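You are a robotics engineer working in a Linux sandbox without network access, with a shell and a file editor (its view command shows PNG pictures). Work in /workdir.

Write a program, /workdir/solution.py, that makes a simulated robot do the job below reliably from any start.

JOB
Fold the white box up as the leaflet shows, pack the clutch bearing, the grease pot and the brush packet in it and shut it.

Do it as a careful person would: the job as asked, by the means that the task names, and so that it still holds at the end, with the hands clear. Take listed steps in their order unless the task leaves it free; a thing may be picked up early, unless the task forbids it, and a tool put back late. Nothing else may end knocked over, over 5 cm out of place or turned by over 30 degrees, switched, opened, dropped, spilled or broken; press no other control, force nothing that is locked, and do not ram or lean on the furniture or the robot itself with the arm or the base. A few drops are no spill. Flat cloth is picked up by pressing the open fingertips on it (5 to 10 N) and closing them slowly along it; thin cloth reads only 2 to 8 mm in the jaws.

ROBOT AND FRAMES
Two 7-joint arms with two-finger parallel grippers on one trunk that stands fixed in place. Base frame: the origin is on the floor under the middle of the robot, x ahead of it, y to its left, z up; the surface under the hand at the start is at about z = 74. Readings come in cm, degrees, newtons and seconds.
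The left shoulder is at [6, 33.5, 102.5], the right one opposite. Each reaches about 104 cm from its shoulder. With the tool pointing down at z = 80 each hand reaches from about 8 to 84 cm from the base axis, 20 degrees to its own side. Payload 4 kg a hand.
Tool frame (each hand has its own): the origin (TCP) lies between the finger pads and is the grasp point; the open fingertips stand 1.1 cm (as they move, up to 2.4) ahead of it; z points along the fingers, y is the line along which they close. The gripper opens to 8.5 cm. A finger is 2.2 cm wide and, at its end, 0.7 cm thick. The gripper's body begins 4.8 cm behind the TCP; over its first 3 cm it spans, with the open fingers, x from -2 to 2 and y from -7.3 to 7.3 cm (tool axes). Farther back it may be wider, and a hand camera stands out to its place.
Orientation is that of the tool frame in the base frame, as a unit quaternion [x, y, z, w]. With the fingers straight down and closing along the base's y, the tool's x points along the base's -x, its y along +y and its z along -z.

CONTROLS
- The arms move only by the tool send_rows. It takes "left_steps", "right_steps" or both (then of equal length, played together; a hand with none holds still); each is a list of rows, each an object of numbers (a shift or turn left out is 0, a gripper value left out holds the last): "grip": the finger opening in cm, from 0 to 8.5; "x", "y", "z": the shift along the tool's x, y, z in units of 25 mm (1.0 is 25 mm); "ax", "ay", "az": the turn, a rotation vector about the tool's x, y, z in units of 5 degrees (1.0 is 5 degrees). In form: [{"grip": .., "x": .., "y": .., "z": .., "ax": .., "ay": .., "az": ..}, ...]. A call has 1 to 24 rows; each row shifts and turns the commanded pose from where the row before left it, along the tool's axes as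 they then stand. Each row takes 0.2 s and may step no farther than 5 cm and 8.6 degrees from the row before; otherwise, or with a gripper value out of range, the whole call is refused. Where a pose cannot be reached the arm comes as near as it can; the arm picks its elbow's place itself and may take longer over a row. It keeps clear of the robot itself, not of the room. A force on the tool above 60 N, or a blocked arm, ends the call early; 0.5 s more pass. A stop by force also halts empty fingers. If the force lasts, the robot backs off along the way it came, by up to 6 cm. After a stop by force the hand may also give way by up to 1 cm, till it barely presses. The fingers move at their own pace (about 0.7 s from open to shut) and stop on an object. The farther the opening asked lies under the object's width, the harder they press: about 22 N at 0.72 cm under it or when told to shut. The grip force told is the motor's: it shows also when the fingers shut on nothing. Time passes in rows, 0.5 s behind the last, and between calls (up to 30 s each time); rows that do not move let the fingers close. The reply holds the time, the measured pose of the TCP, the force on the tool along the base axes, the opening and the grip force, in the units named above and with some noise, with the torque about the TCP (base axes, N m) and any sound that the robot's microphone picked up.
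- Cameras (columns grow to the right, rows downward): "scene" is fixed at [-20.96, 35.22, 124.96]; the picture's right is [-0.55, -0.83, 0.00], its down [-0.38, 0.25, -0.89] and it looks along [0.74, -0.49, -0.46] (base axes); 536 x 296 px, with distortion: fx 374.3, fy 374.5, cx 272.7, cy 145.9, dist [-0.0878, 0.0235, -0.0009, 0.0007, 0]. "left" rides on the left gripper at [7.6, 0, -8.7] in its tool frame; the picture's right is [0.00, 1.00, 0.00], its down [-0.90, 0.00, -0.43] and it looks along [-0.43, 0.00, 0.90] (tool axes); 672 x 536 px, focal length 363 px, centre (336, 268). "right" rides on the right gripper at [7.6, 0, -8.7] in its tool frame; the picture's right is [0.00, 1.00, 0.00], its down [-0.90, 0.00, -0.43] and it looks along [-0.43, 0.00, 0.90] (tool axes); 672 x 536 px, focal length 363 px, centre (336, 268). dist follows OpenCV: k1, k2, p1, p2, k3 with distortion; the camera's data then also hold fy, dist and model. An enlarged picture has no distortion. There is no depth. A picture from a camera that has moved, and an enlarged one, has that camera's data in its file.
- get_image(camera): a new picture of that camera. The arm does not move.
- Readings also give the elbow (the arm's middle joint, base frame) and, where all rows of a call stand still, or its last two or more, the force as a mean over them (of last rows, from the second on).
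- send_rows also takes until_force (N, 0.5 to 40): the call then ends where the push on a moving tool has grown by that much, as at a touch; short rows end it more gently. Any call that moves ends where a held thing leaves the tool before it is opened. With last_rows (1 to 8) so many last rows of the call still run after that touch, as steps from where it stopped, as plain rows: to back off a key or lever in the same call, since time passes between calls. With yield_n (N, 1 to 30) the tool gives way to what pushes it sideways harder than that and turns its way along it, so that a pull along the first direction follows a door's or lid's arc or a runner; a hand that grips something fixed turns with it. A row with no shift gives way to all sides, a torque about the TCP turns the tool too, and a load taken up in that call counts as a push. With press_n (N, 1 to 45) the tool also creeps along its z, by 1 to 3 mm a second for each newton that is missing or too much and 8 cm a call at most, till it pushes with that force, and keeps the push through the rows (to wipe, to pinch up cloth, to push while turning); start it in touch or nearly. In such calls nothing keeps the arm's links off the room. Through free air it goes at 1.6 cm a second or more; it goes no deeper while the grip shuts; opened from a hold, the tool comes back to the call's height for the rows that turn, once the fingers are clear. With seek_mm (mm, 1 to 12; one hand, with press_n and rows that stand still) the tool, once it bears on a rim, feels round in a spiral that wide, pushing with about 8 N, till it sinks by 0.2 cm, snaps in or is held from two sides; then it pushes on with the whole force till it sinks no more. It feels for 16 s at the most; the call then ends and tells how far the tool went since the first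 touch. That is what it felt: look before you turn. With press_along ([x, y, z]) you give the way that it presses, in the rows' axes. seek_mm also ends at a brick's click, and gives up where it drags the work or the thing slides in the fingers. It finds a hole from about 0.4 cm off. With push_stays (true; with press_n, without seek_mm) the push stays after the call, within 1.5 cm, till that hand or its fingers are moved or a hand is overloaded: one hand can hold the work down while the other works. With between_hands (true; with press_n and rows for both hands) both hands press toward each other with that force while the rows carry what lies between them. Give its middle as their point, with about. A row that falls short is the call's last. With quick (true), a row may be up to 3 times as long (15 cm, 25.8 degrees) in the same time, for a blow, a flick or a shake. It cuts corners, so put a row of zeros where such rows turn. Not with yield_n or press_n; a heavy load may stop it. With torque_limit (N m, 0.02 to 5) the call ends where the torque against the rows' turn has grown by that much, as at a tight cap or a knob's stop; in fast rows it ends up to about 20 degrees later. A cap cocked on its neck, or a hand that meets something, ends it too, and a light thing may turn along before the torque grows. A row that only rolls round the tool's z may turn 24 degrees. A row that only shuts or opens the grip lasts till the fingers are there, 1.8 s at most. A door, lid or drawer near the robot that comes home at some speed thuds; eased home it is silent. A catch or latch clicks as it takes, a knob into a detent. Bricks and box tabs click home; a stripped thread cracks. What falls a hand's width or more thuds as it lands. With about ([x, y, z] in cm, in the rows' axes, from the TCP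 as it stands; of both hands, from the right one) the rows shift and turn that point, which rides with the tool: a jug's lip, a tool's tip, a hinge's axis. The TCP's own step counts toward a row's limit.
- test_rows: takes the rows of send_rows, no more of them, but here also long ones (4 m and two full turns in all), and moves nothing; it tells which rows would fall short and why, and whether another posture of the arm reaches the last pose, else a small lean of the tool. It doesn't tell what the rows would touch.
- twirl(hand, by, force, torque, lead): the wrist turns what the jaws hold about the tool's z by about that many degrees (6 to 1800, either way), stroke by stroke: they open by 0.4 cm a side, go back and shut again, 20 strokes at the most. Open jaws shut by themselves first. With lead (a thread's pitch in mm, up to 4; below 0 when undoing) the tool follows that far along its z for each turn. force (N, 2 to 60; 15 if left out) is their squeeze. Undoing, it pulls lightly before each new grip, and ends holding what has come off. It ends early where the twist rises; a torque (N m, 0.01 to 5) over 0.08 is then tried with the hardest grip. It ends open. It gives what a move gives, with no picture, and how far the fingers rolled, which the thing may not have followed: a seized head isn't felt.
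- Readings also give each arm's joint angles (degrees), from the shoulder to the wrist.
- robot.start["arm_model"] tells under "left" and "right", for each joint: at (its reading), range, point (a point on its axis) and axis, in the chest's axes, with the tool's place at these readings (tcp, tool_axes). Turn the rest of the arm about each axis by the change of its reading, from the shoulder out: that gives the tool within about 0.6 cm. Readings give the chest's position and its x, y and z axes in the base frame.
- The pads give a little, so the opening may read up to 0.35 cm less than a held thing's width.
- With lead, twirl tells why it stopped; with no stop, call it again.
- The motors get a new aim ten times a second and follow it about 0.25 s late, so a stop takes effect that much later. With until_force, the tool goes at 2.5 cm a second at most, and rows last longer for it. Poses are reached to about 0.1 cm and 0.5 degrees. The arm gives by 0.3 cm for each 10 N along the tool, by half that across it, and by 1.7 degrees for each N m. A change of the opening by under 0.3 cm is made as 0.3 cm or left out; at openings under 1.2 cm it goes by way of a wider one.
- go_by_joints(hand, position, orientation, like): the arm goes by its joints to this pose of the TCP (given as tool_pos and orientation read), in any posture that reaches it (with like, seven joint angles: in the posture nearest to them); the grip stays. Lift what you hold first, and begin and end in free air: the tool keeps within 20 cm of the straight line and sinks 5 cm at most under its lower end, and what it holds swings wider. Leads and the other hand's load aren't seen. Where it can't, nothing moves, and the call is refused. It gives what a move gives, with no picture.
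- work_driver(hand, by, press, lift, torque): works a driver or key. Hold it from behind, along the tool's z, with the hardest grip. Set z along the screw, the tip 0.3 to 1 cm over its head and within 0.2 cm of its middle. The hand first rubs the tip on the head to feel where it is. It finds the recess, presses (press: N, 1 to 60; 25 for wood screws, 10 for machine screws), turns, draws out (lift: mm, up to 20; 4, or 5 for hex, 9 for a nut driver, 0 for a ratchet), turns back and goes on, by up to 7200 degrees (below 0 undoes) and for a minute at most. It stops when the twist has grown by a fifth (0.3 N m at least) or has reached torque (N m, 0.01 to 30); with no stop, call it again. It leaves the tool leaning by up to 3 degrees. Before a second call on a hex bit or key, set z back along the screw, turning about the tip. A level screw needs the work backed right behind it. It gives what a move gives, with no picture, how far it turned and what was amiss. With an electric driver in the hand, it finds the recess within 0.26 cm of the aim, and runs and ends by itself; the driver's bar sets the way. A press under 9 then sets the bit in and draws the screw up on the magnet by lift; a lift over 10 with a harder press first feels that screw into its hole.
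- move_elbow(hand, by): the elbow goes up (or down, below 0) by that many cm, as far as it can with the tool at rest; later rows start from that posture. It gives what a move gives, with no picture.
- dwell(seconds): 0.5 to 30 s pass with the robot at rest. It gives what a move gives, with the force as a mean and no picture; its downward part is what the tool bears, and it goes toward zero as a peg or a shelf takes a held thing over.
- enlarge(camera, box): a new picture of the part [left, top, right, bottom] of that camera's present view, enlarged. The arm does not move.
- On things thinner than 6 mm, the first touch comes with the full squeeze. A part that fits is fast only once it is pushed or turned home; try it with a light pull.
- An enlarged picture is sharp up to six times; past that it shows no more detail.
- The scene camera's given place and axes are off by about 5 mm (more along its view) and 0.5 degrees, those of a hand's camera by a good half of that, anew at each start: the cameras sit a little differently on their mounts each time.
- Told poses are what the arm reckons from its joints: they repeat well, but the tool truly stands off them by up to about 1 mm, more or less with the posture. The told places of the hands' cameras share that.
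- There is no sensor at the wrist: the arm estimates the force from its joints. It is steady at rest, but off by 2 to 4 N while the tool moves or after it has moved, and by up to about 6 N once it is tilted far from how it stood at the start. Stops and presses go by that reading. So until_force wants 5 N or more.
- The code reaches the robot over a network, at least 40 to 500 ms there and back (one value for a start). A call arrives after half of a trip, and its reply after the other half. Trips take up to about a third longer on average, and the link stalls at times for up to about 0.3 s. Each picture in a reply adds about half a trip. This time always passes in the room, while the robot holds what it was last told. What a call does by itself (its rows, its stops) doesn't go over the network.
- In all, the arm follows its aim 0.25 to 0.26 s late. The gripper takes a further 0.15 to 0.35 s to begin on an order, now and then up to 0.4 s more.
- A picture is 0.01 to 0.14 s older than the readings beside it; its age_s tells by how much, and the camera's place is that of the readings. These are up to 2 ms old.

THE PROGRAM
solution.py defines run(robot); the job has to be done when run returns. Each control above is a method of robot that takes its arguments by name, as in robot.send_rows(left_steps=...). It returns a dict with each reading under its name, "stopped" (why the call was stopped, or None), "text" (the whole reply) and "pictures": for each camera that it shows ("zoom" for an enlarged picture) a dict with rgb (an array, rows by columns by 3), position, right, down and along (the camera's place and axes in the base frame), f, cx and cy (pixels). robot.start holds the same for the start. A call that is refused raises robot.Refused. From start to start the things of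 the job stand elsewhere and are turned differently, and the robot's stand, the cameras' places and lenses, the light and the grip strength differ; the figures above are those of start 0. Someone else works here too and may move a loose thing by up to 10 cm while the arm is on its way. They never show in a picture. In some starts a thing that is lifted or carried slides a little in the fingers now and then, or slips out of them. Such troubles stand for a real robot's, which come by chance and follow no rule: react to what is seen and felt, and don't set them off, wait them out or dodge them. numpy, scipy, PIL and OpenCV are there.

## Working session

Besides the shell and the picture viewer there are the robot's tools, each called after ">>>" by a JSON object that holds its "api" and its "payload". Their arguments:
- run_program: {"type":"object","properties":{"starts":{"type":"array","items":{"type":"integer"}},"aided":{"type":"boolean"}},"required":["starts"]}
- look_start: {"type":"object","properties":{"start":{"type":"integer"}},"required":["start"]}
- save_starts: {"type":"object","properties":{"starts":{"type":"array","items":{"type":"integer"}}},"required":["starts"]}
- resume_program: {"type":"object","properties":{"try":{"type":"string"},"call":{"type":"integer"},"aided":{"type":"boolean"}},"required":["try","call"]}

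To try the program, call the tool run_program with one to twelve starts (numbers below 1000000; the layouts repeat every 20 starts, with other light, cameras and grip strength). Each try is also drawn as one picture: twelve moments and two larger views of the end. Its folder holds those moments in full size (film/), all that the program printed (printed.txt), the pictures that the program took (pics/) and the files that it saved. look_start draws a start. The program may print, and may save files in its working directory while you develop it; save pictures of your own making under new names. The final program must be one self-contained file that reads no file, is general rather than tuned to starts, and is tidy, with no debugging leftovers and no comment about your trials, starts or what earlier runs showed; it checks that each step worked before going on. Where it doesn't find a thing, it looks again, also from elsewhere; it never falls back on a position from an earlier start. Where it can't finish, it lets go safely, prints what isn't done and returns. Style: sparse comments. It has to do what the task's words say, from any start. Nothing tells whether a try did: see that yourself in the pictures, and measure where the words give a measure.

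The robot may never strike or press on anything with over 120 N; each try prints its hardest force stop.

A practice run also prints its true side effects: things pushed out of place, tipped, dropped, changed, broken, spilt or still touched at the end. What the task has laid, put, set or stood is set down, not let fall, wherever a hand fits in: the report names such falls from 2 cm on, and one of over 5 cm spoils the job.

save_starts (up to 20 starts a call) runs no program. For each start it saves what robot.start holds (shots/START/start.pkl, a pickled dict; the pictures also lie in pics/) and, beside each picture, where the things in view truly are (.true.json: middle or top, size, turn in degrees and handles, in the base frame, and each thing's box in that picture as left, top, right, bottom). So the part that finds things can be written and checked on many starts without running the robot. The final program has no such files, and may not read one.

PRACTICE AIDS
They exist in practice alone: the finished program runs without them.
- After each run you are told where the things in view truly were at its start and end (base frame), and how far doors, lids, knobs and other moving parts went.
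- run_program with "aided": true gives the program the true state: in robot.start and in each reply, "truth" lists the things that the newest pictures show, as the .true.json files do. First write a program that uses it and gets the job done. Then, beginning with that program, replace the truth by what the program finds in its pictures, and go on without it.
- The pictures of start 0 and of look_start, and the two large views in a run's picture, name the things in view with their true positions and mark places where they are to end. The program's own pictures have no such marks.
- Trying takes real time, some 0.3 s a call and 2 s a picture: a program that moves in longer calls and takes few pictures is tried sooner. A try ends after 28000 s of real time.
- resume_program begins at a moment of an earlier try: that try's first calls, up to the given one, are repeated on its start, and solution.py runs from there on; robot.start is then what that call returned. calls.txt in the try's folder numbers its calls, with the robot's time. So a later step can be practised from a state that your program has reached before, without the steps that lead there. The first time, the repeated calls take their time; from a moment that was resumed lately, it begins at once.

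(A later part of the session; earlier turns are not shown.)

```bash
cd /workdir && sed -n 1,560p solution.py
```

```text
"""Folds the flat white box, packs three things in it and shuts it. Lengths are in cm, angles in degrees."""
import re
from contextlib import suppress

import cv2
import numpy as np
from scipy.ndimage import distance_transform_edt, uniform_filter1d
from scipy.optimize import least_squares
from scipy.spatial.transform import Rotation as Rot

A = np.array
X, Y, Z = np.eye(3)
norm = np.linalg.norm
HANDS = ('left', 'right')
SHOULDERS = {'left': A([6, 33.5, 102.5]), 'right': A([6, -33.5, 102.5])}
POSTURE = [0, 20, 0, 80, 0, 80, 0]
TABLE, WRIST = 74., 30.95


class Trouble(Exception):
    """A step did not work out."""


def rot(axis, deg):
    return Rot.from_rotvec(A(axis, float) / norm(axis) * np.radians(deg)).as_matrix()


def cs(deg):
    return np.cos(np.radians(deg)), np.sin(np.radians(deg))


def azimuth(v):
    return np.degrees(np.arctan2(v[1], v[0]))


def tool(az=0, lean=0, toward=X):
    """Fingers down, camera toward azimuth az, the hand leaning toward a level direction."""
    return rot(np.cross(Z, toward), lean) @ rot(Z, az) * [1, -1, -1]


def ahead(gap):
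    """How far the fingertips stand ahead of the TCP."""
    return float(np.interp(gap, [0, 2, 4, 6, 8.5], [2.4, 2.33, 2.13, 1.8, 1.1]))


class Arms:
    """Moves fingertips in a work frame on the table. The frame may be mirrored, so that one way serves either hand:
    'own' is the hand on the frame's +y side."""

    def __init__(self, robot):
        self.robot, self.last, self.clicks = robot, dict(robot.start), 0
        self.cmd = {h: self.pose(h) for h in HANDS}
        self.gap = {h: min(8.5, self.last[h + '_finger_gap']) for h in HANDS}
        self.frame()

    def frame(self, x=0, y=0, yaw=0, side=1):
        self.yaw, self.side, self.flip = yaw, side, [1, side, 1]
        self.origin, self.axes = A([x, y, TABLE]), rot(Z, yaw) * self.flip
        self.own, self.other = HANDS[::side]

    def pose(self, h):
        return A(self.last[h + '_tool_pos'], float), Rot.from_quat(self.last[h + '_orientation']).as_matrix()

    def force(self, h):
        return self.axes.T @ A(self.last[h + '_ft_force'], float)

    def opening(self, h):
        return self.last[h + '_finger_gap']

    def local(self, h):
        """The measured fingertip and tool axes in the work frame."""
        p, R = self.pose(h)
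        return self.axes.T @ (p + R[:, 2] * ahead(self.gap[h]) - self.origin), self.axes.T @ R * self.flip

    def world(self, h, tip, R, gap):
        """The TCP's pose for this fingertip; the hand leans as far as it must to keep its wrist within reach."""
        tip, R = self.origin + self.axes @ A(tip, float), self.axes @ R * self.flip
        for _ in range(30):
            arm = tip - R[:, 2] * (ahead(gap) + WRIST) - SHOULDERS[h]
            if 26.5 < norm(arm) < 71:
                break
            R = rot(np.cross(R[:, 2], arm), np.sign(norm(arm) - 50)) @ R
        return tip - R[:, 2] * ahead(gap), R

    def send(self, steps, **options):
        self.last.update(self.robot.send_rows(**{h + '_steps': rows for h, rows in steps.items()}, **options))
        self.clicks += ''.join(re.findall(r'heard:.*', self.last['text'])).count('click')
        if self.last['stopped']:
            self.cmd = {h: self.pose(h) for h in HANDS}
        elif 'out of reach' in self.last['text']:
            self.cmd = {h: self.pose(h) for h in HANDS}
            return 'a pose is out of reach'
        return self.last['stopped']

    @staticmethod
    def count(start, end, step):
        turn = np.degrees(Rot.from_matrix(start[1].T @ end[1]).magnitude())
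        return int(max(1, np.ceil(norm(end[0] - start[0]) / step), np.ceil(turn / 8.4)))

    @staticmethod
    def rows(start, end, gap, n):
        (p0, R0), (p1, R1) = start, end
        turn = Rot.from_matrix(R0.T @ R1).as_rotvec() / n
        shifts = [(R0 @ Rot.from_rotvec(turn * i).as_matrix()).T @ (p1 - p0) / n for i in range(n)]
        return [dict(zip(('x', 'y', 'z', 'ax', 'ay', 'az', 'grip'), map(float, [*d / 2.5, *np.degrees(turn) / 5, gap]))) for d in shifts]

    def goals(self, h, way):
        """A way is a list of (tip, axes[, step[, gap]]); step and gap also hold for the points that follow."""
        out, step, gap = [], 4.8, self.gap[h]
        for tip, R, *more in way:
            step, gap = (*more, *(step, gap)[len(more):])
            out.append((self.world(h, tip, R, gap), step, gap))
        return out

    def move(self, ways, loaded=False, carrying=False, **options):
        """The hands pass their points in step. Tells whether the touch asked for ended the move."""
        goals = {h: self.goals(h, way) for h, way in ways.items()}
        total, first = max(map(len, goals.values())), 0
        goals = {h: g + g[-1:] * (total - len(g)) for h, g in goals.items()}
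        for _ in range(8):
            at, steps, owner = dict(self.cmd), {h: [] for h in goals}, []
            for k in range(first, total):
                n = max(self.count(at[h], *g[k][:2]) for h, g in goals.items())
                owner += [k] * n
                for h, g in goals.items():
                    steps[h] += self.rows(at[h], g[k][0], g[k][2], n)
                    at[h], self.gap[h] = g[k][0], g[k][2]
            for i in range(0, len(owner), 24):
                why = self.send({h: rows[i:i + 24] for h, rows in steps.items()}, **options)
                if why:
                    break
            if not why:
                break
            if 'as was asked' in why:
                return True
            if carrying or 'left the tool' not in why:
                raise Trouble(why.split(';')[0])
            # Card that slides over the pads is no lost load: go on from there.
            row = re.search(r'row (\d+)', why)
            first = owner[min(i + (int(row[1]) - 1 if row else 0), len(owner) - 1)]
        else:
            raise Trouble('the move keeps being stopped')
        misses = {h: norm(self.pose(h)[0] - at[h][0]) * (not loaded) for h in ways}
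        for h, miss in misses.items():
            self.cmd[h] = self.pose(h) if miss > .3 else at[h]
        if max(misses.values()) > 2:
            raise Trouble('a hand did not get there')
        return False

    def go(self, h, *way, **options):
        return self.move({h: way}, **options)

    def swing(self, h, tip, az=0, gap=0):
        """A way to an upright pose; the wrist turns round the side that its last joint allows."""
        start, R = self.local(h)
        wound = self.last[h + '_joint angles'][6] * (-1 if h == self.own else 1)
        now = (azimuth(R[:, 0]) - wound + 180) % 360 - 180 + wound
        n = int(abs(az - now) // 100) + 1
        return [(start + (A(tip) - start) * k / n, tool(now + (az - now) * k / n), 4.8, gap) for k in range(1, n + 1)]

    def settle(self, h, tip):
        """Takes a raised arm to this place with its elbow up and its joints far from their stops."""
        p, R = self.world(h, tip, tool(), self.gap[h])
        try:
            self.last.update(self.robot.go_by_joints(hand=h, position=p.tolist(), orientation=Rot.from_matrix(R).as_quat().tolist(), like=POSTURE))
            self.cmd[h] = self.pose(h)
        except self.robot.Refused as e:
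            self.go(h, *self.swing(h, tip))

    def shift(self, h, by, n):
        return [dict(zip('xyz', map(float, self.pose(h)[1].T @ self.axes @ by / 2.5 / n)))] * n

    def press(self, h, newtons, rows):
        down = [float(x) for x in -self.pose(h)[1][2]]
        why = self.send({h: rows}, press_n=newtons, press_along=down, push_stays=True)
        if why:
            raise Trouble(why.split(';')[0])

    def rise(self, h, by):
        """Lifts a hand straight up; in free air its measured pose is its commanded one."""
        self.send({h: self.shift(h, by * Z, 4) + [{}]})
        self.cmd[h] = self.pose(h)

    def wait(self, seconds):
        self.last.update(self.robot.dwell(seconds=seconds))

CARD, SIDE_V, END_U, WALL, TALL = .25, 7.7, 8.15, 4.17, 1.8
ITEMS = {'clutch bearing': (5.2, 5.2), 'grease pot': (4., 4.), 'brush packet': (5.5, 3.4)}
COLOUR_HEIGHTS = {'clutch bearing': 1.8, 'grease pot': 1.4, 'brush packet': 1.1}


def both_halves(half):
    return half + [(u, -v) for u, v in half[::-1]]


# The blank as the leaflet draws it, in cm from the middle of its floor: u toward the lid, v to the left.
# Each panel: the panel it hangs on, a point of its crease, the way it lies from there, its outline.
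PANELS = {
    'floor': (None, None, None, both_halves([(-END_U, SIDE_V), (END_U, SIDE_V)])),
    'front': ('floor', (-END_U, 0), -X, both_halves([(-12.4, 7.8), (-END_U, 7.8)])),
    'rim': ('front', (-12.4, 0), -X, both_halves([(-13.05, 7.45), (-12.4, 7.45)])),
    'inner': ('rim', (-13.05, 0), -X, both_halves([(-17.08, 2.5), (-17.38, 2.6), (-17.38, 5.75), (-17.08, 5.85), (-17.08, 7.1), (-13.05, 7.45)])),
    'back': ('floor', (END_U, 0), X, both_halves([(END_U, 7.7), (12.35, 7.7)])),
    'lid': ('back', (12.35, 0), X, both_halves([(12.35, 7.3), (27.7, 7.3)])),
    'flap': ('lid', (27.6, 0), X, both_halves([(27.6, 6.75), (31.12, 5.6)])),
}
for _s, _n in ((1, 'left'), (-1, 'right')):
    for _name, _parent, _at, _out, _outline in (
            ('side', 'floor', (0, SIDE_V), Y, [(-7.85, SIDE_V), (-7.85, 11.87), (7.85, 11.87), (7.85, SIDE_V)]),
            ('front ear', _n + ' side', (-7.85, 9), -X, [(-7.85, 7.97), (-13.3, 7.97), (-13.3, 10.7), (-11.25, 11.7), (-7.85, 11.7)]),
            ('back ear', _n + ' side', (7.85, 9), X, [(7.85, 7.97), (12.8, 7.97), (12.8, 10.7), (10.7, 11.7), (7.85, 11.7)]),
            ('wing', 'lid', (20, 7.2), Y, [(13, 7.2), (13.3, 8.1), (14, 9), (15.3, 9.95), (16.8, 10.65), (25.8, 10.65), (27.03, 7.2)])):
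        PANELS[f'{_n} {_name}'] = (_parent, (_at[0], _s * _at[1]), _out * [1, _s, 1], [(u, _s * v) for u, v in _outline])


def placed(state):
    """Each panel's rotation and offset from the flat blank to the room; state holds x, y, yaw and the creases' angles."""
    out = {}
    for name, (parent, at, way, _) in PANELS.items():
        if parent is None:
            out[name] = rot(Z, state['yaw']), A([state['x'], state['y'], TABLE + CARD / 2])
        else:
            (R, t), fold, at = out[parent], rot(np.cross(way, Z), state.get(name, 0)), A([*at, 0])
            out[name] = R @ fold, t + R @ (at - fold @ at)
    return out


class View:
    """A hand camera's picture, sorted into wood, card and the things' colours."""

    def __init__(self, pic, mount):
        self.at, self.axes = A(pic['position'], float), A([pic[k] for k in ('right', 'down', 'along')], float)
        self.f, self.middle, self.mount = pic['f'], A([pic['cx'], pic['cy']]) - .5, mount
        rgb = np.asarray(pic['rgb'], np.float32)
        self.blue = cv2.GaussianBlur(rgb[..., 2], (0, 0), .6)
        r, g, b = np.moveaxis(cv2.GaussianBlur(rgb, (0, 0), 1), 2, 0)
        light, warm, green = (r + g + b) / 3, (r - b) / (r + b + 10), (2 * g - r - b) / (r + g + b + 10)
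        typical = lambda layer, where, default: float(np.median(layer[where])) if where.sum() > 500 else default
        rough = (warm > .13) & (warm < .42) & (abs(green - .02) < .06) & (light > 50)
        light /= typical(light, rough, 130)
        green -= typical(green, rough, .02)
        brown = typical(warm, rough, .24)
        white = typical(warm, (light > 1.05) & (abs(warm - brown + .24) < .13), brown - .23)
        tint = (warm - white) / (brown - white)
        self.seen = light > .45
        # A standing wall is dim and takes on much of the table's colour.
        self.wood = (light > .3) & (tint > np.where(light < .68, .86, .62)) & (tint < 1.7) & (abs(green) < .05)
        self.card = self.seen & (tint > -.4) & (tint < .55) & (abs(green) < .07)
        self.colours = {'clutch bearing': (light > .3) & (tint > np.maximum(.75, 1.7 + 18 * green)) & (green < .02) & (green > -.2),
                        'grease pot': self.seen & (tint > 1.25) & (green > .07),
                        'brush packet': (light > .2) & (tint < -.65)}

    def pixels(self, points, mount=None):
        mount = self.mount if mount is None else mount
        p = ((points - self.at) @ self.axes.T - mount[:3]) @ Rot.from_rotvec(np.radians(mount[3:])).as_matrix()
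        return self.middle + self.f * p[..., :2] / np.maximum(p[..., 2:], 1e-2)

    @staticmethod
    def sample(layer, px):
        px = np.clip(px, -9, 2000).astype(np.float32)
        return cv2.remap(layer.astype(np.float32), px[..., 0], px[..., 1], cv2.INTER_LINEAR)

    def faces(self, state):
        """For each panel, the outline of the face turned to the camera: on the flat blank, and in the room."""
        out = {}
        for name, (R, t) in placed(state).items():
            flat = A([(u, v, np.sign((self.at - t) @ R[:, 2]) * CARD / 2) for u, v in PANELS[name][3]])
            out[name] = flat, flat @ R.T + t
        return out

    def shape(self, state):
        return fill(self.card.shape, [self.pixels(room) for _, room in self.faces(state).values()])

    def match(self, state):
        inside = self.shape(state)
        return int(self.card[inside].sum()) - int(self.wood[inside].sum())

    def edges(self, state, span):
        """Where card gives way to wood near the box's outline: (panel, points on the blank, pixels, normals, points tried)."""
        shape, found = self.shape(state), []
        steps = np.arange(-span - 5, span + 5.1, .5)
        for name, (flat, room) in self.faces(state).items():
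            ends = np.roll(flat, -1, 0)
            part = [(i, k) for i, d in enumerate(norm(ends - flat, axis=1)) for k in np.arange(.3, d - .25, .5) / d]
            i, k = A([i for i, _ in part]), A([[k] for _, k in part])
            corners = self.pixels(room)
            along = (np.roll(corners, -1, 0) - corners)[i]
            normal = along[:, ::-1] * [1, -1] / (norm(along, axis=1, keepdims=True) + 1e-9)
            px = self.pixels(room[i] + k * (np.roll(room, -1, 0) - room)[i])
            one, other = (self.sample(shape, px[:, None] + s * normal[:, None] * A([[2.5], [4], [6]])).mean(1) for s in (1, -1))
            normal *= np.sign(other - one)[:, None]
            line = px[:, None] + normal[:, None] * steps[:, None]
            card, wood = (uniform_filter1d(self.sample(layer, line), 5, axis=1) for layer in (self.card, self.wood))
            drop = -np.gradient(self.sample(self.blue, line), axis=1)[:, 10:-10]
            score = drop * (card[:, 2:-18] > .7) * (wood[:, 18:-2] > .7) * np.exp(-.5 * (steps[10:-10] / span) ** 2)
            weight = np.maximum(drop - .3 * drop.max(1, keepdims=True), 0) * (abs(np.arange(drop.shape[1]) - score.argmax(1)[:, None]) <= 4)
            outer = (abs(one - other) > .9) & (card[:, 10:-10] + wood[:, 10:-10] > .9).any(1)
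            good = outer & (score.max(1) > 2) & (weight.sum(1) > 0)
            shift = (weight @ steps[10:-10])[good] / weight.sum(1)[good]
            found.append((name, (flat[i] + k * (ends - flat)[i])[good], px[good] + normal[good] * shift[:, None], normal[good], outer.sum()))
        return found


def fill(size, polygons):
    mask = np.zeros(size, np.uint8)
    for p in polygons:
        cv2.fillPoly(mask, [np.round(np.clip(p, -3000, 3000) * 8).astype(np.int32)], 1, shift=3)
    return mask > 0


def grown(mask, by):
    return cv2.dilate(mask.astype(np.uint8), np.ones((2 * by + 1,) * 2)) > 0


def fit(views, state, free=(), calibrate=False):
    """Fits the box's place, the free creases and, if asked, the cameras' mounts to the outline.
    Gives the new state and the share of the visible outline that agrees with it."""
    names = ['x', 'y', 'yaw', *free]
    mounts = list({id(v.mount): v.mount for v in views}.values()) if calibrate else []
    state, n, share = dict(state), len(names), 0
    given = A([state[k] for k in names], float)
    for span in (14, 7, 4, 3):
        edges = [(v, *e) for v in views for e in v.edges(state, span)]
        start = np.concatenate([[state[k] for k in names], [0.], *mounts])

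        def misses(p):
            at = placed({**state, **dict(zip(names, p))})
            tried = dict(zip(map(id, mounts), p[n + 1:].reshape(-1, 6)))
            return np.concatenate([((v.pixels(flat @ at[name][0].T + at[name][1], tried.get(id(v.mount))) - px) * normal).sum(1) + p[n]
                                   for v, name, flat, px, normal, _ in edges])

        def cost(p):
            stay = (p[:n] - given) / [2, 2, 5, *[1.5] * len(free)]
            return np.concatenate([np.arcsinh(misses(p) * 6 / span) * span / 6, stay, [p[n]], p[n + 1:] / .25])

        p = least_squares(cost, start).x
        state.update(zip(names, map(float, p)))
        for mount, value in zip(mounts, p[n + 1:].reshape(-1, 6)):
            mount[:] = value
        share = (abs(misses(p)) < 1.5).sum() / max(60, sum(e[-1] for e in edges))
    return state, share


def grid(middle, half, cell, z):
    """Level points round a middle, rows along x and columns along y."""
    x, y = (m + np.arange(-round(half / cell), round(half / cell) + 1) * cell for m in middle)
    return np.stack([*np.meshgrid(x, y, indexing='ij'), np.full((len(x), len(y)), z)], -1)


def search(views, state, far, turn):
    """The place and turn, within these bounds of the given ones, at which the box's shape fits best."""
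    cell, middle = .4, (state['x'], state['y'])
    points = grid(middle, far + 38, cell, TABLE + CARD)
    seen = sum(v.sample(v.card * 1. - v.wood, v.pixels(points)) for v in views).clip(-1, 1)
    eye, n, best = views[0].at, round(38 / cell), (-np.inf, state)
    for yaw in state['yaw'] + np.arange(-turn, turn + 1, 2.):
        rooms = [room for _, room in views[0].faces({**state, 'yaw': yaw}).values()]
        shadows = [eye + (p - eye) * (TABLE + CARD - eye[2]) / (p[:, 2:] - eye[2]) for p in rooms]
        shape = fill((2 * n + 1,) * 2, [((p[:, :2] - middle) / cell + n)[:, ::-1] for p in shadows]).astype(np.float32)
        _, score, _, (j, i) = cv2.minMaxLoc(cv2.matchTemplate(seen, 2 * shape - cv2.dilate(shape, np.ones((11, 11))), cv2.TM_CCORR))
        if score > best[0]:
            best = score, {**state, 'x': points[i + n, j + n, 0], 'y': points[i + n, j + n, 1], 'yaw': yaw}
    return best[1]


def find_item(view, box, name, near, far):
    """The middle and the turn of the long side of a thing that lies on the table or in the box, or None."""
    ring, cell = name == 'clutch bearing', .12
    points = grid(near, far + 4, cell, TABLE + COLOUR_HEIGHTS[name])
    px = view.pixels(points)
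    mask, ground, shown = (view.sample(layer, px) > .5 for layer in (view.colours[name], view.wood | view.shape(box), np.ones(view.seen.shape)))
    mask = mask.astype(np.uint8)
    mask = cv2.medianBlur(mask, 3) if ring else cv2.morphologyEx(mask, cv2.MORPH_CLOSE, np.ones((5, 5)))
    best = 1.6, None
    for outline in cv2.findContours(mask, cv2.RETR_EXTERNAL, cv2.CHAIN_APPROX_NONE)[0]:
        hull = cv2.convexHull(outline)
        corners = cv2.boxPoints(cv2.minAreaRect(hull))[:, ::-1] * cell
        long, short = sorted(np.diff(corners[:3], axis=0), key=norm, reverse=True)
        middle = points[0, 0, :2] + corners.mean(0)
        sheer = 0 if ring else TALL * norm(middle - view.at[:2]) / (view.at[2] - TABLE)
        over = norm([long, short], axis=1) - A(ITEMS[name]) + .7 * ring
        wrong = np.sum(np.maximum(-over, 0) + np.maximum(over - sheer, 0))
        if wrong < best[0]:
            thing, margin, around = (grown(fill(mask.shape, [hull[:, 0]]), by) for by in (2, 8, 16))
            if shown[thing].all() and ground[around & ~margin & shown].mean() > .5:
                best = wrong, (middle, azimuth(long))
    return best[1]


def clear_table(views, box, items):
    """Points on the table, one a cm, and which of them are bare or hold only the job's own things."""
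    points = grid((box['x'] + 5, box['y'] + 20), 65, 1, TABLE)
    own = fill(points.shape[:2], [(room - points[0, 0])[:, 1::-1] for _, room in views[0].faces(box).values()])
    free = grown(own, 2)
    for view in views:
        free |= view.sample(view.wood, view.pixels(points)) > .5
    for at, _ in items.values():
        free |= norm(points[..., :2] - at, axis=2) < 5
    return points[..., :2], cv2.morphologyEx(free.astype(np.uint8), cv2.MORPH_CLOSE, np.ones((3, 3))) > 0


# Fingertip poses in the box's frame: x toward the lid, y toward the own hand, z up from the table.

def finger(R, d):
    """How far the shut fingers' ends stand out from their middle along d."""
    x, y, z = R.T @ d
    return max(1.1 * abs(x) + .75 * abs(y), .7 * abs(x) + 1.3 * abs(y) - .9 * z)


def ray(deg, out=X):
    """The direction of a panel that lay along 'out' and has been raised by this angle."""
    return out * cs(deg)[0] + Z * cs(deg)[1]


def behind(crease, out, r, deg, R):
    """The shut fingertip against the outer face of a panel, r from its crease."""
    n = ray(deg - 90, out)
    return crease + CARD / 2 * Z + r * ray(deg, out) + n * (CARD / 2 + finger(R, -n)), R, 1


def rolling(wall, roll, r, lean, gap=None):
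    """The far fingertip on the inner wall, r from its crease; with no gap given, the near one behind the front wall."""
    R, foot = tool(90, lean, -X), A([-END_U, 0, CARD / 2])
    far, n, back = R[:, 1], ray(wall + roll - 90, -X), ray(wall - 90, -X)
    stand = max(-n @ (far * y - R[:, 2] * z) for y, z in ((0, 0), (.75, 0), (1.2, .65)))
    p = foot + 4.25 * ray(wall, -X) + .65 * ray(wall + min(90, roll * .85), -X) + r * ray(wall + roll, -X) + (stand + CARD / 2) * n
    if gap is None:
        gap = (CARD / 2 - (p - foot) @ back) / -(far @ back)
    return p - far * gap / 2, R, 1, gap


def on_lid(lid, r, v=0):
    """A point on the outside of the lid, r from its crease, and the normal there; the back wall stands."""
    return A([END_U, v, CARD / 2 + 4.2]) + r * ray(90 + lid) + ray(lid) * CARD / 2, ray(lid)


def pushing(lid, r, v, R):
    p, n = on_lid(lid, r, v)
    return p + n * finger(R, -n), R, 1.5


def straddling(lid, out, depth, inner=2.3):
    """One fingertip on the lid, the other beside its wing: 'out' from the middle and 'depth' under the lid."""
    p, n = on_lid(lid, 11, inner)
    gap = float(np.hypot(out - inner, depth))
    R = rot(Y, min(45, 90 - lid)) @ tool(0, np.degrees(np.arctan2(depth, out - inner)), Y)
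    return p + n * 1.1 * abs(R[:, 0] @ n) - R[:, 1] * gap / 2, R, 1, gap


def guiding(lid, out):
    """The other hand's shut fingers beside the other wing."""
    p, n = on_lid(lid, 10.5, -out - 1.1)
    return p - 4 * n, rot(Y, min(40, 90 - lid)) @ tool(-90, 16, -Y), 1, 0


SLOTS = {'clutch bearing': (3.2, 0), 'grease pot': (-2, 3.6), 'brush packet': (-2.2, -3.1)}
CARRY = 3.6


class Job(Arms):
    def __init__(self, robot):
        super().__init__(robot)
        self.mounts = {h: np.zeros(6) for h in HANDS}
        self.box, self.items, self.unpacked, self.surveyed = None, {}, list(ITEMS), []
        self.places = self.free = self.edge = self.site = self.pin = None
        self.calibrated = self.sited = False
        self.lead, self.attempt, self.push = 1, 0, 22

    # Looking

    def view(self, h):
        self.last.update(self.robot.get_image(camera=h))
        return View(self.last['pictures'][h], self.mounts[h])

    def face(self, side):
        self.frame(self.box['x'], self.box['y'], self.box['yaw'], side)

    def locate(self, views, creases=(), reach=(0, 3, 12), calibrate=False):
        """Finds the box anew and measures these creases, which come with the angles expected of them."""
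        creases, found = dict(creases), []
        for far in reach:
            box = {**self.box, **creases}
            box = fit(views, search(views, box, far, 2 * far) if far else box)[0]
            for name, expected in creases.items():
                angles = range(-48 * ('ear' in name), 121, 4)
                box[name] = max(angles, key=lambda deg: sum(v.match({**box, name: deg}) for v in views) - 4 * abs(deg - expected))
            box, share = fit(views, box, creases, calibrate)
            if share > .3:
                found.append((share - .04 * min(3, np.hypot(box['x'] - self.box['x'], box['y'] - self.box['y'])), box))
            if share > .55:
                break
        if not found:
            raise Trouble('the box is not to be seen')
        self.box = max(found, key=lambda f: f[0])[1]
        self.face(self.side)

    def look(self, h, creases=()):
        self.locate([self.view(h)], creases)

    def overview(self):
        """Both hands look at the box from its two sides."""
        self.face(1)
        self.move({h: self.swing(h, [2, 16 * s, 20], 90 * s, 8.5) for h, s in zip(HANDS, (1, -1))})
        views = [self.view(h) for h in HANDS]
        lids = [dict(back=back, lid=lid) for back in range(0, 91, 10) for lid in range(0, back + 1, 10)]
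        for _ in range(2 if 'back' in self.box else 0):
            self.box.update(max(lids, key=lambda lid: sum(v.match({**self.box, **lid}) for v in views)))
            self.box = fit(views, self.box)[0]
        self.locate(views)
        return views

    def note_items(self, view, far=14):
        """Updates the places of the things in this view and gives their names."""
        found = {name: find_item(view, self.box, name, self.items[name][0] if name in self.items else view.at[:2], far) for name in ITEMS}
        found = {name: place for name, place in found.items() if place}
        self.items.update(found)
        return found

    def survey(self):
        """Finds the flat blank and the things from high up, and picks the site where the blank is to be folded."""
        self.frame()
        views = [self.view(h) for h in HANDS if not self.attempt]
        homes = {h: self.robot.start[h + '_tool_pos'][:2] for h in HANDS}
        self.move({h: [([*self.local(h)[0][:2], 36], self.local(h)[1], 4.8, 0)] for h in HANDS}, loaded=True)
        elsewhere = rot(Z, 110 * self.attempt - 90) @ X * 9 * bool(self.attempt)
        for h, (x, y) in homes.items():
            self.settle(h, elsewhere + [min(x, 48), y, 36])
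        views += [self.view(h) for h in HANDS]
        self.surveyed += views
        x, y = np.mean(list(homes.values()), 0)
        self.box, self.items, known = dict(x=x - 6, y=y - 6, yaw=0), {}, self.items
        for mount in self.mounts.values():
            mount *= self.calibrated
        self.locate(views, reach=[32], calibrate=not self.calibrated)
        self.calibrated = True
        for view in views[::-1]:
            if len(self.items) < len(ITEMS):
                self.note_items(view, 40)
        self.items = {**known, **self.items}
        if len(self.items) < len(ITEMS):
            raise Trouble('not all three things are to be seen')
        self.places, self.free = clear_table(self.surveyed, self.box, self.items)
        x, y = np.moveaxis(self.places, 2, 0)
        self.edge = x[(self.free.sum(1) > 35).argmax(), 0]
        # The hands need room on both sides of the box, and a strip of table before its front.
        blocked = cv2.boxFilter(1. - self.free, -1, (49, 38), anchor=(27, 5), normalize=False)
        cost = blocked + .2 * abs(y) + 1e3 * abs(x - max(45, self.edge + 21))
        self.site = self.places[np.unravel_index(cost.argmin(), cost.shape)]
        self.lead = 1 if self.site[1] > 0 else -1

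    # Small moves

    def aside(self, h, z=14):
        """A way to where a hand waits."""
        at = A([32, self.site[1] + (22 if h == 'left' else -22), TABLE + z])
        return self.swing(h, self.axes.T @ (at - self.origin))

    def wide(self, h, u):
        return [u, 14 if h == self.own else -14, 14]
```

```bash
cd /workdir && sed -n 560,1089p solution.py
```

```text
    def unpin(self):
        """Lifts the holding hand, once the working hand has made room for it."""
        if self.pin:
            holder, worker = HANDS[::1 if self.pin[0] == 'left' else -1]
            tip, R = self.local(worker)
            if tip[0] > -10:
                self.go(worker, (self.wide(worker, tip[0]), R))
            self.pin = None
            self.rise(holder, 9)

    def station(self, holder, at, R, worker, hover, az=0, creases=()):
        """One hand pins the card to the table; the other comes and looks at its work."""
        pin = holder, at[0], round(at[1] * self.side)
        if pin != self.pin:
            self.unpin()
            over = self.swing(holder, [*at, 10], azimuth(R[:, 0]))
            self.move({holder: over[:-1] + [([*at, 10], R, 4.8, 0)], worker: self.swing(worker, self.wide(worker, hover[0]), az)})
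            self.go(holder, ([*at, .9], R, 3))
            self.pin = pin
            self.press(holder, 45, [{}] * 3)
            self.press(holder, 45, self.shift(holder, self.force(holder) * [1, 1, 0] / 22, 2))
        self.go(worker, *self.swing(worker, hover, az))
        self.look(worker, creases)
        if norm(self.local(holder)[0][:2] - at) > 1.8:
            raise Trouble('the box has moved under the holding hand')

    def touch(self, h, tip, R):
        """Goes down at this place till the fingertips touch, and gives their height."""
        tip = A(tip, float)
        self.go(h, (tip + 7 * Z, R), (tip + .7 * Z, R, 3))
        self.go(h, (tip - .8 * Z, R, .15), until_force=6)
        return self.local(h)[0][2]

    def back_off(self):
        """Lets go of everything, a held thing on the table, and draws both hands back and apart."""
        self.frame(0, self.box['y'] if self.box else 0)
        holder, self.pin = self.pin and self.pin[0], None
        for h in sorted(HANDS, key=lambda h: h == holder):
            self.cmd[h], out = self.pose(h), Y if h == 'left' else -Y
            tip, R = self.local(h)
            with suppress(Trouble, self.robot.Refused):
                if h == holder:
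                    self.rise(h, 9)
                elif tip[2] < 19:
                    if self.opening(h) > max(3, self.gap[h] + .3):
                        self.go(h, ([*tip[:2], .3], R, .3), until_force=7, loaded=True)
                    self.go(h, (self.local(h)[0], R, 2, min(8.5, self.opening(h) + 1.5)), loaded=True)
                    self.go(h, (self.local(h)[0] - 6 * R[:, 2], R, 2), loaded=True)
            with suppress(Trouble, self.robot.Refused):
                tip, R = self.local(h)
                self.go(h, (tip + max(0, min(5, 22 - tip[2])) * Z + out * np.clip(14 - tip @ out, 0, 10) * self.sited, R, 4), loaded=True)

    # Carrying

    def best_turn(self, name, az):
        """The turn of the hand, near az, at which its fingers have room beside the thing."""
        at, turn = self.items[name]
        things = [(self.items[n][0], max(ITEMS[n]) / 2) for n in ITEMS if n != name]
        if self.box.get('front'):
            R, t = placed(self.box)['floor']
            things += [((R @ [*p, 0] + t)[:2], .3) for k in range(-7, 8) for s in (-7.6, 7.6) for p in ((k, s), (s, k))]

        def room(deg):
            fingers = at + np.outer([1, -1], cs(deg + 90)) * (ITEMS[name][1] / 2 + 1.6)
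            return min(1.8, *(norm(fingers - p, axis=1).min() - r for p, r in things)) - abs(deg - az) / 300

        turns = turn % 180 - A([180, 0]) if name == 'brush packet' else np.arange(-150, 31, 15)
        return max((deg for deg in turns if -151 < deg < 46), key=room)

    def find(self, name):
        """Looks for a thing from where the left hand is, then from higher up and from round about."""
        at = self.items[name][0]
        for step in (None, (0, 0), (8, -8), (-6, -10), (-6, 10)):
            if step:
                self.go('left', *self.swing('left', [*at + step, 24], -90 if step[1] <= 0 else 0, 8))
            if name in self.note_items(self.view('left'), 24 if step else 12):
                return
        raise Trouble(f'the {name} is not to be seen')

    def pick(self, name):
        h, width, az = 'left', ITEMS[name][1], -90
        self.frame()
        for _ in range(4):
            at, az = self.items[name][0], self.best_turn(name, az)
            self.go(h, *self.swing(h, [*at, 8], az, width + 2))
            self.find(name)
            if norm(self.items[name][0] - self.local(h)[0][:2]) < 2 and self.local(h)[0][2] < 10:
                break
        at, az = self.items[name][0], self.best_turn(name, az)
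        R = tool(az)
        self.go(h, *self.swing(h, [*at, 5.5], az, width + 2))
        if self.go(h, ([*at, .45], R, .5), until_force=9):
            raise Trouble(f'the fingers met something on the way down to the {name}')
        self.go(h, ([*at, .45], R, 1, width - .5), loaded=True)
        if abs(self.opening(h) - width) > .4:
            raise Trouble(f'the {name} is not in the fingers')
        self.carry(name, ([*at, CARRY], R, 1.5))

    def carry(self, name, *way, **options):
        try:
            self.go('left', *way, loaded=True, carrying=True, **options)
        finally:
            at, R = self.pose('left')
            self.items[name] = at[:2], azimuth(R[:, 0])

    def put(self, name, at):
        """Sets the held thing down and lets go."""
        h, R = 'left', tool(-90)
        self.carry(name, *self.swing(h, [*at, CARRY], -90, self.gap[h]))
        self.carry(name, ([*at, 1.5], R, .5), ([*at, .3], R, .2), until_force=7)
        self.go(h, (self.local(h)[0], R, 1, ITEMS[name][1] + 1), loaded=True)
        self.go(h, ([*at, 8], R, 3))

    def set_aside(self, name):
        self.pick(name)
        x, y = np.moveaxis(self.places, 2, 0)
        lacks = [9.5 - distance_transform_edt(self.free), self.site[1] + 20 - y, max(33, self.edge + 8) - x]
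        lacks += [8.5 - norm(self.places - self.items[n][0], axis=2) for n in ITEMS if n != name]
        cost = 20 * np.maximum(0, lacks).sum(0) + norm(self.places - self.items[name][0], axis=2)
        self.put(name, self.places[np.unravel_index(cost.argmin(), cost.shape)])

    def in_the_way(self, margin=19):
        return sorted((n for n in ITEMS if self.items[n][0][1] < self.site[1] + margin), key=lambda n: -self.items[n][0][1])

    def make_room(self):
        """Sets aside the things that lie where the box is to be folded."""
        self.frame()
        self.move({'right': self.aside('right', 30)})
        for _ in range(3):
            for name in self.in_the_way():
                self.set_aside(name)
            self.go('left', *self.swing('left', [*self.site + [0, 20], 24], -90, 8))
            self.note_items(self.view('left'))
            if not self.in_the_way(17):
                return
        raise Trouble('a thing still lies in the way')

    def slide_blank(self):
        """Presses on the flat blank and slides it to the site, first away from what stands on its right."""
        self.face(1)
        h, R, above = 'right', tool(90), [4, 0, 16]
        self.move({'left': self.aside('left'), h: self.swing(h, above, 90, 8)})
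        for _ in range(6):
            self.look(h)
            lack = self.site - self.origin[:2]
            self.sited = norm(lack) < 1.8 and abs(self.yaw) < 4
            if self.sited:
                return
            at = A([4, 0, self.touch(h, [4, 0, CARD], R) - .6])
            self.go(h, (at, R, .2), (at + np.clip(lack[1], 0, 4) * Y, R, 1), loaded=True)
            # The card creeps under the fingertips and turns only while it slides, so both way and turn are made longer.
            strokes = 2 * int(np.ceil(max(0, abs(self.yaw) * 1.3 - norm(lack) - 3) / 12))
            self.box.update(x=self.site[0], y=self.site[1], yaw=0)
            self.frame(*self.site + .1 * lack)
            start, turn = self.local(h)[0], azimuth(self.local(h)[1][:, 0]) - 90
            way = [(at + (start - at) * [k, k, 0] + 3 * (-1) ** i * X * (k > 0), tool(90 + turn * (1.5 * k - .5)), 1)
                   for i, k in enumerate(np.linspace(1, 0, strokes + 2)[1:])]
            self.go(h, *way, loaded=True)
            self.go(h, (at + 2 * Z, way[-1][1], .7), (above, R, 4.8))
        raise Trouble('the blank does not follow the hand')

    def set_out(self):
        self.survey()
        self.make_room()
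        self.slide_blank()

    def regain(self):
        """After a trouble: finds the box again and, while it is being folded, clears what has come too near it."""
        views = self.overview()
        if self.box.get('flap', 0) < 65:
            self.note_items(views[0])
            if self.in_the_way(18):
                self.make_room()

    def grip_front(self, grip, R, opening):
        h = self.other
        self.go(h, (grip - 5 * R[:, 2], R, 4.8, opening), (grip, R, 2))
        self.go(h, (grip, R, 2, .4), loaded=True)
        if not .55 < self.opening(h) < 1.5:
            raise Trouble('the front wall is not in the fingers')

    def slide_tray(self, x):
        """Takes the tray by its front wall and slides it to this distance from the robot."""
        self.unpin()
        self.face(self.lead)
        if abs(self.box['x'] - x) < 1.5:
            return
        h, R, grip = self.other, tool(90), A([-7.83, 0, 1.6])
        self.move({self.own: self.aside(self.own), h: self.swing(h, grip + 9 * Z, 90, 3)})
        self.grip_front(grip, R, 3)
        self.box.update(x=x, y=self.site[1], yaw=0)
        self.face(self.lead)
        self.go(h, (grip, R, 1.5), loaded=True)
        self.go(h, (grip, R, 1.5, 3), loaded=True)
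        self.go(h, (grip + 6 * Z, R, 3), ([1, 0, 16], R, 4.8, 8))
        self.look(h)
        if abs(self.box['x'] - x) > 2:
            raise Trouble('the tray did not follow the hand')

    # Folding

    def lift_edge(self, crease, out, length, az):
        """Raises a flat panel by pushing a fingertip against its edge along the edge's arc."""
        h, R = self.own, tool(az, -3, out)
        foot = crease + out * finger(tool(az), out)
        foot = foot + Z * self.touch(h, foot + out * (length + .7), R)
        idle = self.force(h) @ out
        self.go(h, (foot + out * (length - 2.1), R, .4), loaded=True)
        preload = np.clip(2.1 + (self.push + idle - self.force(h) @ out) / 11, 1.8, 3.2)
        self.go(h, (foot + out * (length - preload), R, .2), loaded=True)
        if self.force(h) @ out - idle < 8:
            self.push -= 2
            raise Trouble('the fingertip rode over the edge')
        way, deg, rise = [], 0, .09
        while deg < 53:
            deg, rise = min(53, deg + np.degrees(rise / length)), min(.25, rise * 1.09)
            way.append((foot + length * ray(deg, out) - out * preload * (1 - deg / 160) - Z * deg / 400, R, 1))
        self.go(h, *way, loaded=True)
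        self.go(h, (crease + out * (length - .3) + Z * (length + 1.8), tool(az), 2))

    def stand_up(self, name, length, az, lean, over, seconds, wanted, ears=()):
        """Folds a panel of the pinned blank past where it should stay, since card springs back."""
        h, (_, crease, out, _) = self.own, PANELS[name]
        crease, out = A([*crease, 0]) * self.flip, out * self.flip
        at = lambda r, z: crease + out * r + Z * z
        hover, R = self.local(h)[0], tool(az, lean, out)
        if self.box.get(name, 0) < 35:
            self.lift_edge(crease, out, length, az)
        way = [behind(crease, out, length - 1, deg, R) for deg in np.linspace(60, over, 9)]
        self.go(h, (at(length + 2, 3), R, 2), (at(length + 1.2, .1 + lean / 55), R))
        self.go(h, (at(length - .4, .6), R, .8), *way, loaded=True)
        self.wait(seconds)
        self.go(h, way[-2], way[-4], (at(length + .5, length + .8), R, 1.5), (at(length, 8), R, 4.8), (hover, tool(az)))
        self.look(h, {name: wanted, **dict.fromkeys(ears, -24)})
        if self.box[name] < .65 * wanted:
            raise Trouble(f'the {name} did not stay up')
        self.box[name] = wanted

    def at_side(self, side, creases=()):
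        self.face(side)
        self.station(self.other, (0, -2.3), tool(0, 15, -Y), self.own, [5, 6, 14], 0, creases)

    def doubt(self, *names):
        """The creases to be measured before a step is tried again."""
        return {name: self.box.get(name, 0) for name in names if self.attempt}

    def fold_side(self, side):
        h = HANDS[side < 0]
        self.at_side(side, self.doubt(h + ' side'))
        self.stand_up(h + ' side', WALL, 0, 20, 162, 12, 90, [h + ' front ear', h + ' back ear'])

    def fold_ear(self, end):
        """The finger rises as it pushes, which keeps the ear's lower corner from digging into the card under it."""
        R, up, inward = tool(0, 7, Y), ray(86, Y), ray(176, Y)
        root, way = A([end * 7.85, SIDE_V, CARD / 2]), []
        for deg in range(-45, 151, 15):
            (c, s), height = cs(deg), min(1.9, 1.35 + deg / 160)
            along, across = end * X * c + inward * s, -end * X * s + inward * c
            way.append((root + up * height + along * 3.3 - across * (CARD / 2 + finger(R, across)), R, 1.5))
        self.go(self.own, (way[0][0] * [1, 1, 0] + [0, 1.5, 7.5], R), *way, loaded=True)
        self.wait(2)
        self.go(self.own, *way[-2:-6:-1], (way[-5][0] + up * 5, R, 3))

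    def fold_ears(self):
        ears = [f'{h} {end} ear' for h in HANDS for end in ('front', 'back')]
        for side in (self.lead, -self.lead):
            ends = [end for end, word in ((-1, 'front'), (1, 'back')) if self.box.get(f'{HANDS[side < 0]} {word} ear', 0) < 50]
            if ends:
                self.at_side(side)
            for end in ends:
                self.fold_ear(end)
        self.unpin()
        self.face(self.lead)
        self.move({self.own: self.swing(self.own, [-1, 0, 15]), self.other: self.aside(self.other)})
        self.look(self.own, {**dict.fromkeys(ears, 82), 'left side': 82, 'right side': 82})
        if min(self.box[ear] for ear in ears) < 50:
            raise Trouble('an ear did not stay in')

    def at_front(self, az):
        self.face(-self.lead)
        self.station(self.own, (3.5, 0), tool(45, 30, X + Y), self.other, [-13, -1, 13], az, self.doubt('front'))

    def raise_front(self):
        """One fingertip lifts the edge a little by friction; the other ducks under it and carries it up."""
        self.at_front(0)
        h, long = self.other, 8.93 - .15 * self.attempt
        first, second = A([1.1, 1.65, 0]), A([1.1, -1.65, -1.5])
        turn = lambda yaw, roll=-25, lean=20: rot(Z, yaw) @ tool(0, lean, -X) @ rot(X, roll)
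        at = lambda r, deg, R, pad, step=1, z=0: (-END_U * X + r * ray(deg, -X) + z * Z - R @ pad * [1, 0, 1] - .25 * Y, R, step, 2.6)
        if self.box.get('front', 0) > 25:
            return
        R = turn(9, 0, -3)
        self.gap[h] = 2.6
        z = self.touch(h, at(long + 1, 0, R, first)[0], R) + (R @ first)[2]
        self.go(h, at(long - .9, 0, R, first, .4, z), loaded=True)
        self.go(h, at(long - .9, 15, R, first, .3, z), at(long - .8, 15, turn(9), first, 1, z), at(long - .7, 15, turn(0), first, 1, z),
                at(long - .6, 15, turn(-9), second, 1, z), loaded=True)
        self.go(h, *[at(long - .4, deg, turn(-9), second) for deg in (22, 30, 45, 60, 75, 90)], loaded=True)
        self.go(h, ([-16, 0, 9], turn(0, 0, 10), 2), ([-19, 0, 9], tool(), 3), ([-15, -1, 14], tool(), 4))
        self.look(h, {'front': 42})
        if self.box['front'] < 22:
            raise Trouble('the front wall did not come up')

    def crease_rim(self):
        h, R = self.other, tool(90, 15, -X)
        way = [(*w, 2.3) for w in ((40, 0), (55, 0), (70, 0), (90, 0), (92, 25), (92, 50), (92, 70))] + [(90, 85, 1.8), (88, 100, 1.3), (88, 115, 1.2)]
        self.go(h, ([-19, 0, 11], tool(90), 4, 3.6), ([-20.6, 0, 2.2], R, 3))
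        self.go(h, *[rolling(*w, 15, 3.6) for w in way], loaded=True)
        self.wait(4)
        self.go(h, ([-8.4, 0, 6], R, 1, 4.4), ([-9, 0, 11], tool(90), 2))
        self.box.update(front=50, rim=52, inner=0)

    def roll_inner_wall(self):
        """Rolls the inner wall down over the ears."""
        h = self.other
        if self.box['inner']:
            # An inner wall that is bent already lies too flat to push on; the near finger raises the front wall instead.
            over = [([u, 0, 3.9], tool(90, 35, -X), 1.5, 3) for u in (-16, -9, -7.1)]
        else:
            over = [rolling(*w, 2.7, 15, 4.4) for w in ((35, 57), (50, 57), (66, 60), (76, 70), (80, 82), (82, 95), (83, 110))]
        down = [rolling(*w) for w in ((85, 120, 2.8, 15), (88, 125, 3.5, 10), (89, 140, 3.5, 5), (90, 152, 3.4, 0)) for _ in range(2)]
        self.box.update(front=50, rim=56, inner=50)
        self.go(h, ([-17, 0, 10], over[0][1], 3, over[0][3]))
        for way in (over, down[:4], down[4:]):
            self.go(h, *way, loaded=True)
            if self.force(h)[2] > 25:
                raise Trouble('the inner wall is caught')

    def lock_tabs(self):
        """Squeezes the double wall, lifting it so that its tabs clear the floor, and draws them into their slots."""
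        h, R = self.other, tool(90)
        squeeze = [rolling(90, *w) for w in ((158, 3.15, 0), (165, 2.85, 0), (172, 2.6, 0), (180, 2.4, 0), (184, 2.3, 0, .5)) for _ in range(2)]
        for _ in range(4):
            self.go(h, *squeeze, loaded=True)
            if self.opening(h) < 1.15:
                break
            self.go(h, *[([-7, 0, z], R, 1, 2.6) for z in (2.2, 2.2, 2.2, 1.8, 1.4)], loaded=True)
        else:
            raise Trouble('the tabs are caught on the floor')
        for z in (.9, .55, .2):
            if self.clicks < 2 and self.force(h)[2] < 30:
                self.go(h, ([-7.83, 0, z], R, .15), loaded=True)
        self.go(h, (self.local(h)[0], R, .4), (self.local(h)[0], R, 1, 3), loaded=True)
        self.go(h, ([-7.83, 0, 7], R, 3), ([-9, -1, 14], R, 4.8))

    def roll_front(self):
        self.at_front(90)
        h, R = self.other, tool(90)
        if self.box['front'] < 75:
            self.clicks = 0
            if 'rim' not in self.box:
                self.crease_rim()
            self.roll_inner_wall()
            self.lock_tabs()
        elif self.clicks < 2:
            self.go(h, ([-7.4, 0, 7], R, 3, 4), ([-7.4, 0, 1.4], R, 1.5), loaded=True)
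            self.lock_tabs()
        loose = dict(self.box, front=50, rim=56, inner=50)
        self.box.update({name: 90 for name in self.box if 'side' in name or 'front ear' in name}, rim=82, inner=97)
        self.look(h, {'front': 90})
        if self.box['front'] < 75:
            self.box = loose
            raise Trouble('the front wall did not lock')
        for v, z in ((0, 4), (4.2, 3.9), (-4.2, 3.9)):
            if self.clicks < 2:
                at = A([-7.7, v, 0])
                self.go(h, (at + 6 * Z, R, 3, 0), (at + 5 * Z, R, .5), (at + z * Z, R, .3), (at + z * Z, R), (at + 8 * Z, R, 1.5), loaded=True)
        if self.clicks < 2:
            if self.attempt < 2:
                raise Trouble('the tabs did not click home')
            print('The front wall stands, but its tabs were not heard to click.')

    def bring_lid_near(self):
        self.slide_tray(min(38, np.sqrt(70.3 ** 2 - (33.5 - abs(self.site[1])) ** 2) - 31))

    def fold_wing(self, side):
        """The wings are left half folded: their spring against the sides is what keeps the lid shut."""
        self.face(side)
        self.station(self.other, (20, -2.3), tool(0, 12, -Y), self.own, [21, 6, 14], 0, self.doubt(self.own + ' wing'))
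        self.stand_up(self.own + ' wing', 3.45, 0, 20, 105, 2, 52)

    def fold_flap(self):
        self.face(self.lead)
        self.station(self.other, (17, 0), tool(-45, 20, -X - Y), self.own, [29, 0, 13], -90, self.doubt('flap'))
        self.stand_up('flap', 3.52, -90, 8, 169, 8, 100)

    # Packing and shutting

    def stowed(self, name):
        """Whether a thing lies in the tray, clear of where wings and flap come down, and whether it lies in its slot."""
        (at, turn), (long, short) = self.items[name], ITEMS[name]
        at = (self.axes.T @ ([*at, TABLE] - self.origin))[:2]
        along = np.abs(cs(turn - self.yaw))
        half = (long * along + short * along[::-1]) / 2 if long > short else long / 2
        return max(abs(at - [.5, 0]) + half) < 6.9, max(abs(at - SLOTS[name])) < 1

    def pack(self, name):
        """Carries a thing low, in through the open back between the ears' tips."""
        h, R, slot = 'left', tool(-90), SLOTS[name]
        self.face(1)
        self.move({'right': self.aside('right')})
        self.pick(name)
        self.face(1)
        u, v, _ = self.local(h)[0]
        way = []
        if max(abs(u), abs(v)) > 8:
            v = v if u > 11 else np.copysign(max(13, abs(v)), v)
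            way = [([14, np.clip(v, -13, 13), 4.6], R), ([14, 0, 5], R, 3), ([3, 0, 5], R)]
        self.carry(name, *self.swing(h, [u, v, CARRY], -90, self.gap[h]), *way, ([*slot, 5], R))
        with suppress(Trouble):
            self.look(h)
        self.put(name, slot)
        self.go(h, ([0, 0, 15], R, 4.8, 8))
        view = self.view(h)
        self.locate([view])
        found = {n: self.stowed(n) for n in self.note_items(view)}
        if len(found) == len(ITEMS) and all(inside for inside, _ in found.values()):
            self.unpacked = []
        else:
            self.unpacked = [n for n in ITEMS if (not found[n][1] if n in found else n in self.unpacked)]
        if name in self.unpacked:
            raise Trouble(f'the {name} does not lie in its place')

    def pack_all(self):
        for _ in range(2 * len(ITEMS)):
            self.pack(self.unpacked[0])
            if not self.unpacked:
                return
        raise Trouble('the things do not stay in their places')

    def lift_lid(self):
        """Takes the lid by a wing and creases the back wall's foot, so that the lid's edge stays off the table.
        The hand turns less than the lid, or its wrist would come too near the robot."""
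        h, R, foot, pad = self.own, tool(), A([END_U, 0, CARD / 2]), A([18.5, 7.2, 2.1])
        held = lambda deg, turn: (foot + rot(-Y, deg) @ (pad - foot) - 1.1 * rot(-Y, turn) @ Z, rot(-Y, turn) @ R, 1.5)
        grip = held(0, 0)[0]
        self.go(h, (grip + Y + 6 * Z, R, 4.8, 5), (grip + Y, R, 2), (grip, R, .5), loaded=True)
        self.go(h, (grip, R, 2, 0), loaded=True)
        if self.opening(h) < .1:
            raise Trouble('the wing is not in the fingers')
        self.go(h, *[held(deg, deg * .58) for deg in np.linspace(7, 77, 11)], loaded=True)
        self.wait(4)
        way = [held(deg, deg - 32) for deg in np.linspace(70, 42, 5)]
        self.go(h, *way, loaded=True)
        tip, R, _ = way[-1]
        self.go(h, (tip, R, 1, 5), loaded=True)
        self.go(h, (tip - 5 * R[:, 2], R, 2), ([16, 16, 16], tool(), 4, 0))
        self.box['back'] = 30

    def tuck_wings(self):
        """Pushes the lid over from behind, then both hands hold the wings in while they pass the sides' tops."""
        own, other, R, grip = self.own, self.other, tool(-90, 10, -Y), A([-7.83, -4, 2.2])
        self.move({own: self.swing(own, [14, 16, 12]), other: self.swing(other, [-8, -8, 12], -90, 2.6)})
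        self.grip_front(grip, R, 2.6)
        if self.box['back'] < 25:
            self.lift_lid()
        edge = [(A([END_U + 1.3, 4.2, -1.9]) + 19.45 * ray(deg), tool(), 2) for deg in range(14, 79, 8)]
        self.go(own, (edge[0][0] + [1.5, 11, 6], tool()), (edge[0][0] + [1.5, 0, 0], tool()))
        self.go(own, *edge, *[pushing(lid, 12.3, 4.2, tool()) for lid in (0, 10, 20, 32)], pushing(32, 11, 2.3, tool(0, 30, X)), loaded=True)
        spread = ((3.3, 0), (4.8, 0), (6.3, 0), (7.8, 0), (9.3, .2), (10.3, 1.2), (10.2, 2.4), (9.8, 3.3))
        self.go(own, *[straddling(32, *w) for w in spread], loaded=True)
        self.go(other, (grip, R, 2, 2.6), loaded=True)
        tip, beside, *_ = guiding(32, 10.5)
        self.go(other, (grip - 3 * R[:, 2], R, 2), ([-11, -16, 6], tool(-90), 4), (tip - 3 * Y, beside, 4, 0), (tip, beside))
        both = lambda *way: self.move({own: [straddling(*w) for w in way], other: [guiding(lid, out + .2) for lid, out, _ in way]}, loaded=True)
        both((36, 9.8, 3.3), (36, 9, 3.55), (36, 8.3, 3.75), (36, 7.5, 3.85), (36, 6.5, 3.85))
        for lid in (42, 46, 50, 56, 63):
            both((lid, 6.5, 3.85))
            if self.force(own)[2] > 14:
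                raise Trouble('a wing is caught on a side')
        both((63, 8.3, 3.6))
        tip, beside, *_ = guiding(64, 12)
        self.go(other, (tip, beside), (tip + [0, -8, 8], tool(-90), 4))
        self.go(own, straddling(64, 8.3, 1.5), straddling(66, 7.5, 0), straddling(68, 5, 0), loaded=True)

    def shut(self):
        self.face(self.lead)
        h = self.own
        self.box = {'back': 0, 'lid': 0, **self.box}
        if self.box['lid'] < 50:
            self.tuck_wings()
        else:
            self.go(h, *self.swing(h, [0, 3.6, 20], 0, 2.7), straddling(self.box['lid'] - 15, 5, 0), loaded=True)
        for lids in ((72, 76), (80,), (84,), (88, 89.5, 90.3)):
            self.go(h, *[straddling(lid, 5, 0) for lid in lids], loaded=True)
            if lids[-1] < 85 and self.force(h)[2] > 14:
                raise Trouble('the flap is caught on the front wall')
        self.wait(12)
        self.go(h, ([-3, 3.6, 6], tool(), .3), ([-3, 4, 10], tool(), 2))
        self.go(h, (self.wide(h, 0), tool()))
        wings = dict.fromkeys(('left wing', 'right wing'), 88)
        self.box.update(wings)
        views = self.overview()
        self.locate(views, {'lid': self.box['lid'], **wings})
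        if self.box['back'] < 85 or self.box['lid'] < 87 or min(self.box[wing] for wing in wings) < 60:
            raise Trouble('the lid did not stay flush with its wings inside')

    def steps(self):
        yield 'find the blank and make room round it', self.set_out
        for side in (-self.lead, self.lead):
            yield 'stand a side up', lambda: self.fold_side(side)
        yield 'turn the ears in', self.fold_ears
        yield 'raise the front wall', self.raise_front
        yield 'roll the front wall over', self.roll_front
        yield 'bring the lid within reach', self.bring_lid_near
        for side in (-self.lead, self.lead):
            yield 'fold a wing', lambda: self.fold_wing(side)
        yield 'fold the flap', self.fold_flap
        yield 'set the tray straight', lambda: self.slide_tray(max(40, self.edge + 11))
        yield 'pack the things', self.pack_all
        yield 'shut the lid', self.shut


def run(robot):
    job = Job(robot)
    for number, (text, step) in enumerate(job.steps()):
        for job.attempt in range(8):
            try:
                if job.attempt and job.sited:
                    job.regain()
                step()
                break
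            except (Trouble, robot.Refused) as trouble:
                print(f'Trying to {text}: {trouble}.')
                job.back_off()
        else:
            print(f'Not done: {text}, and what follows it.')
            return
    print('The box is folded, packed and shut.')
```

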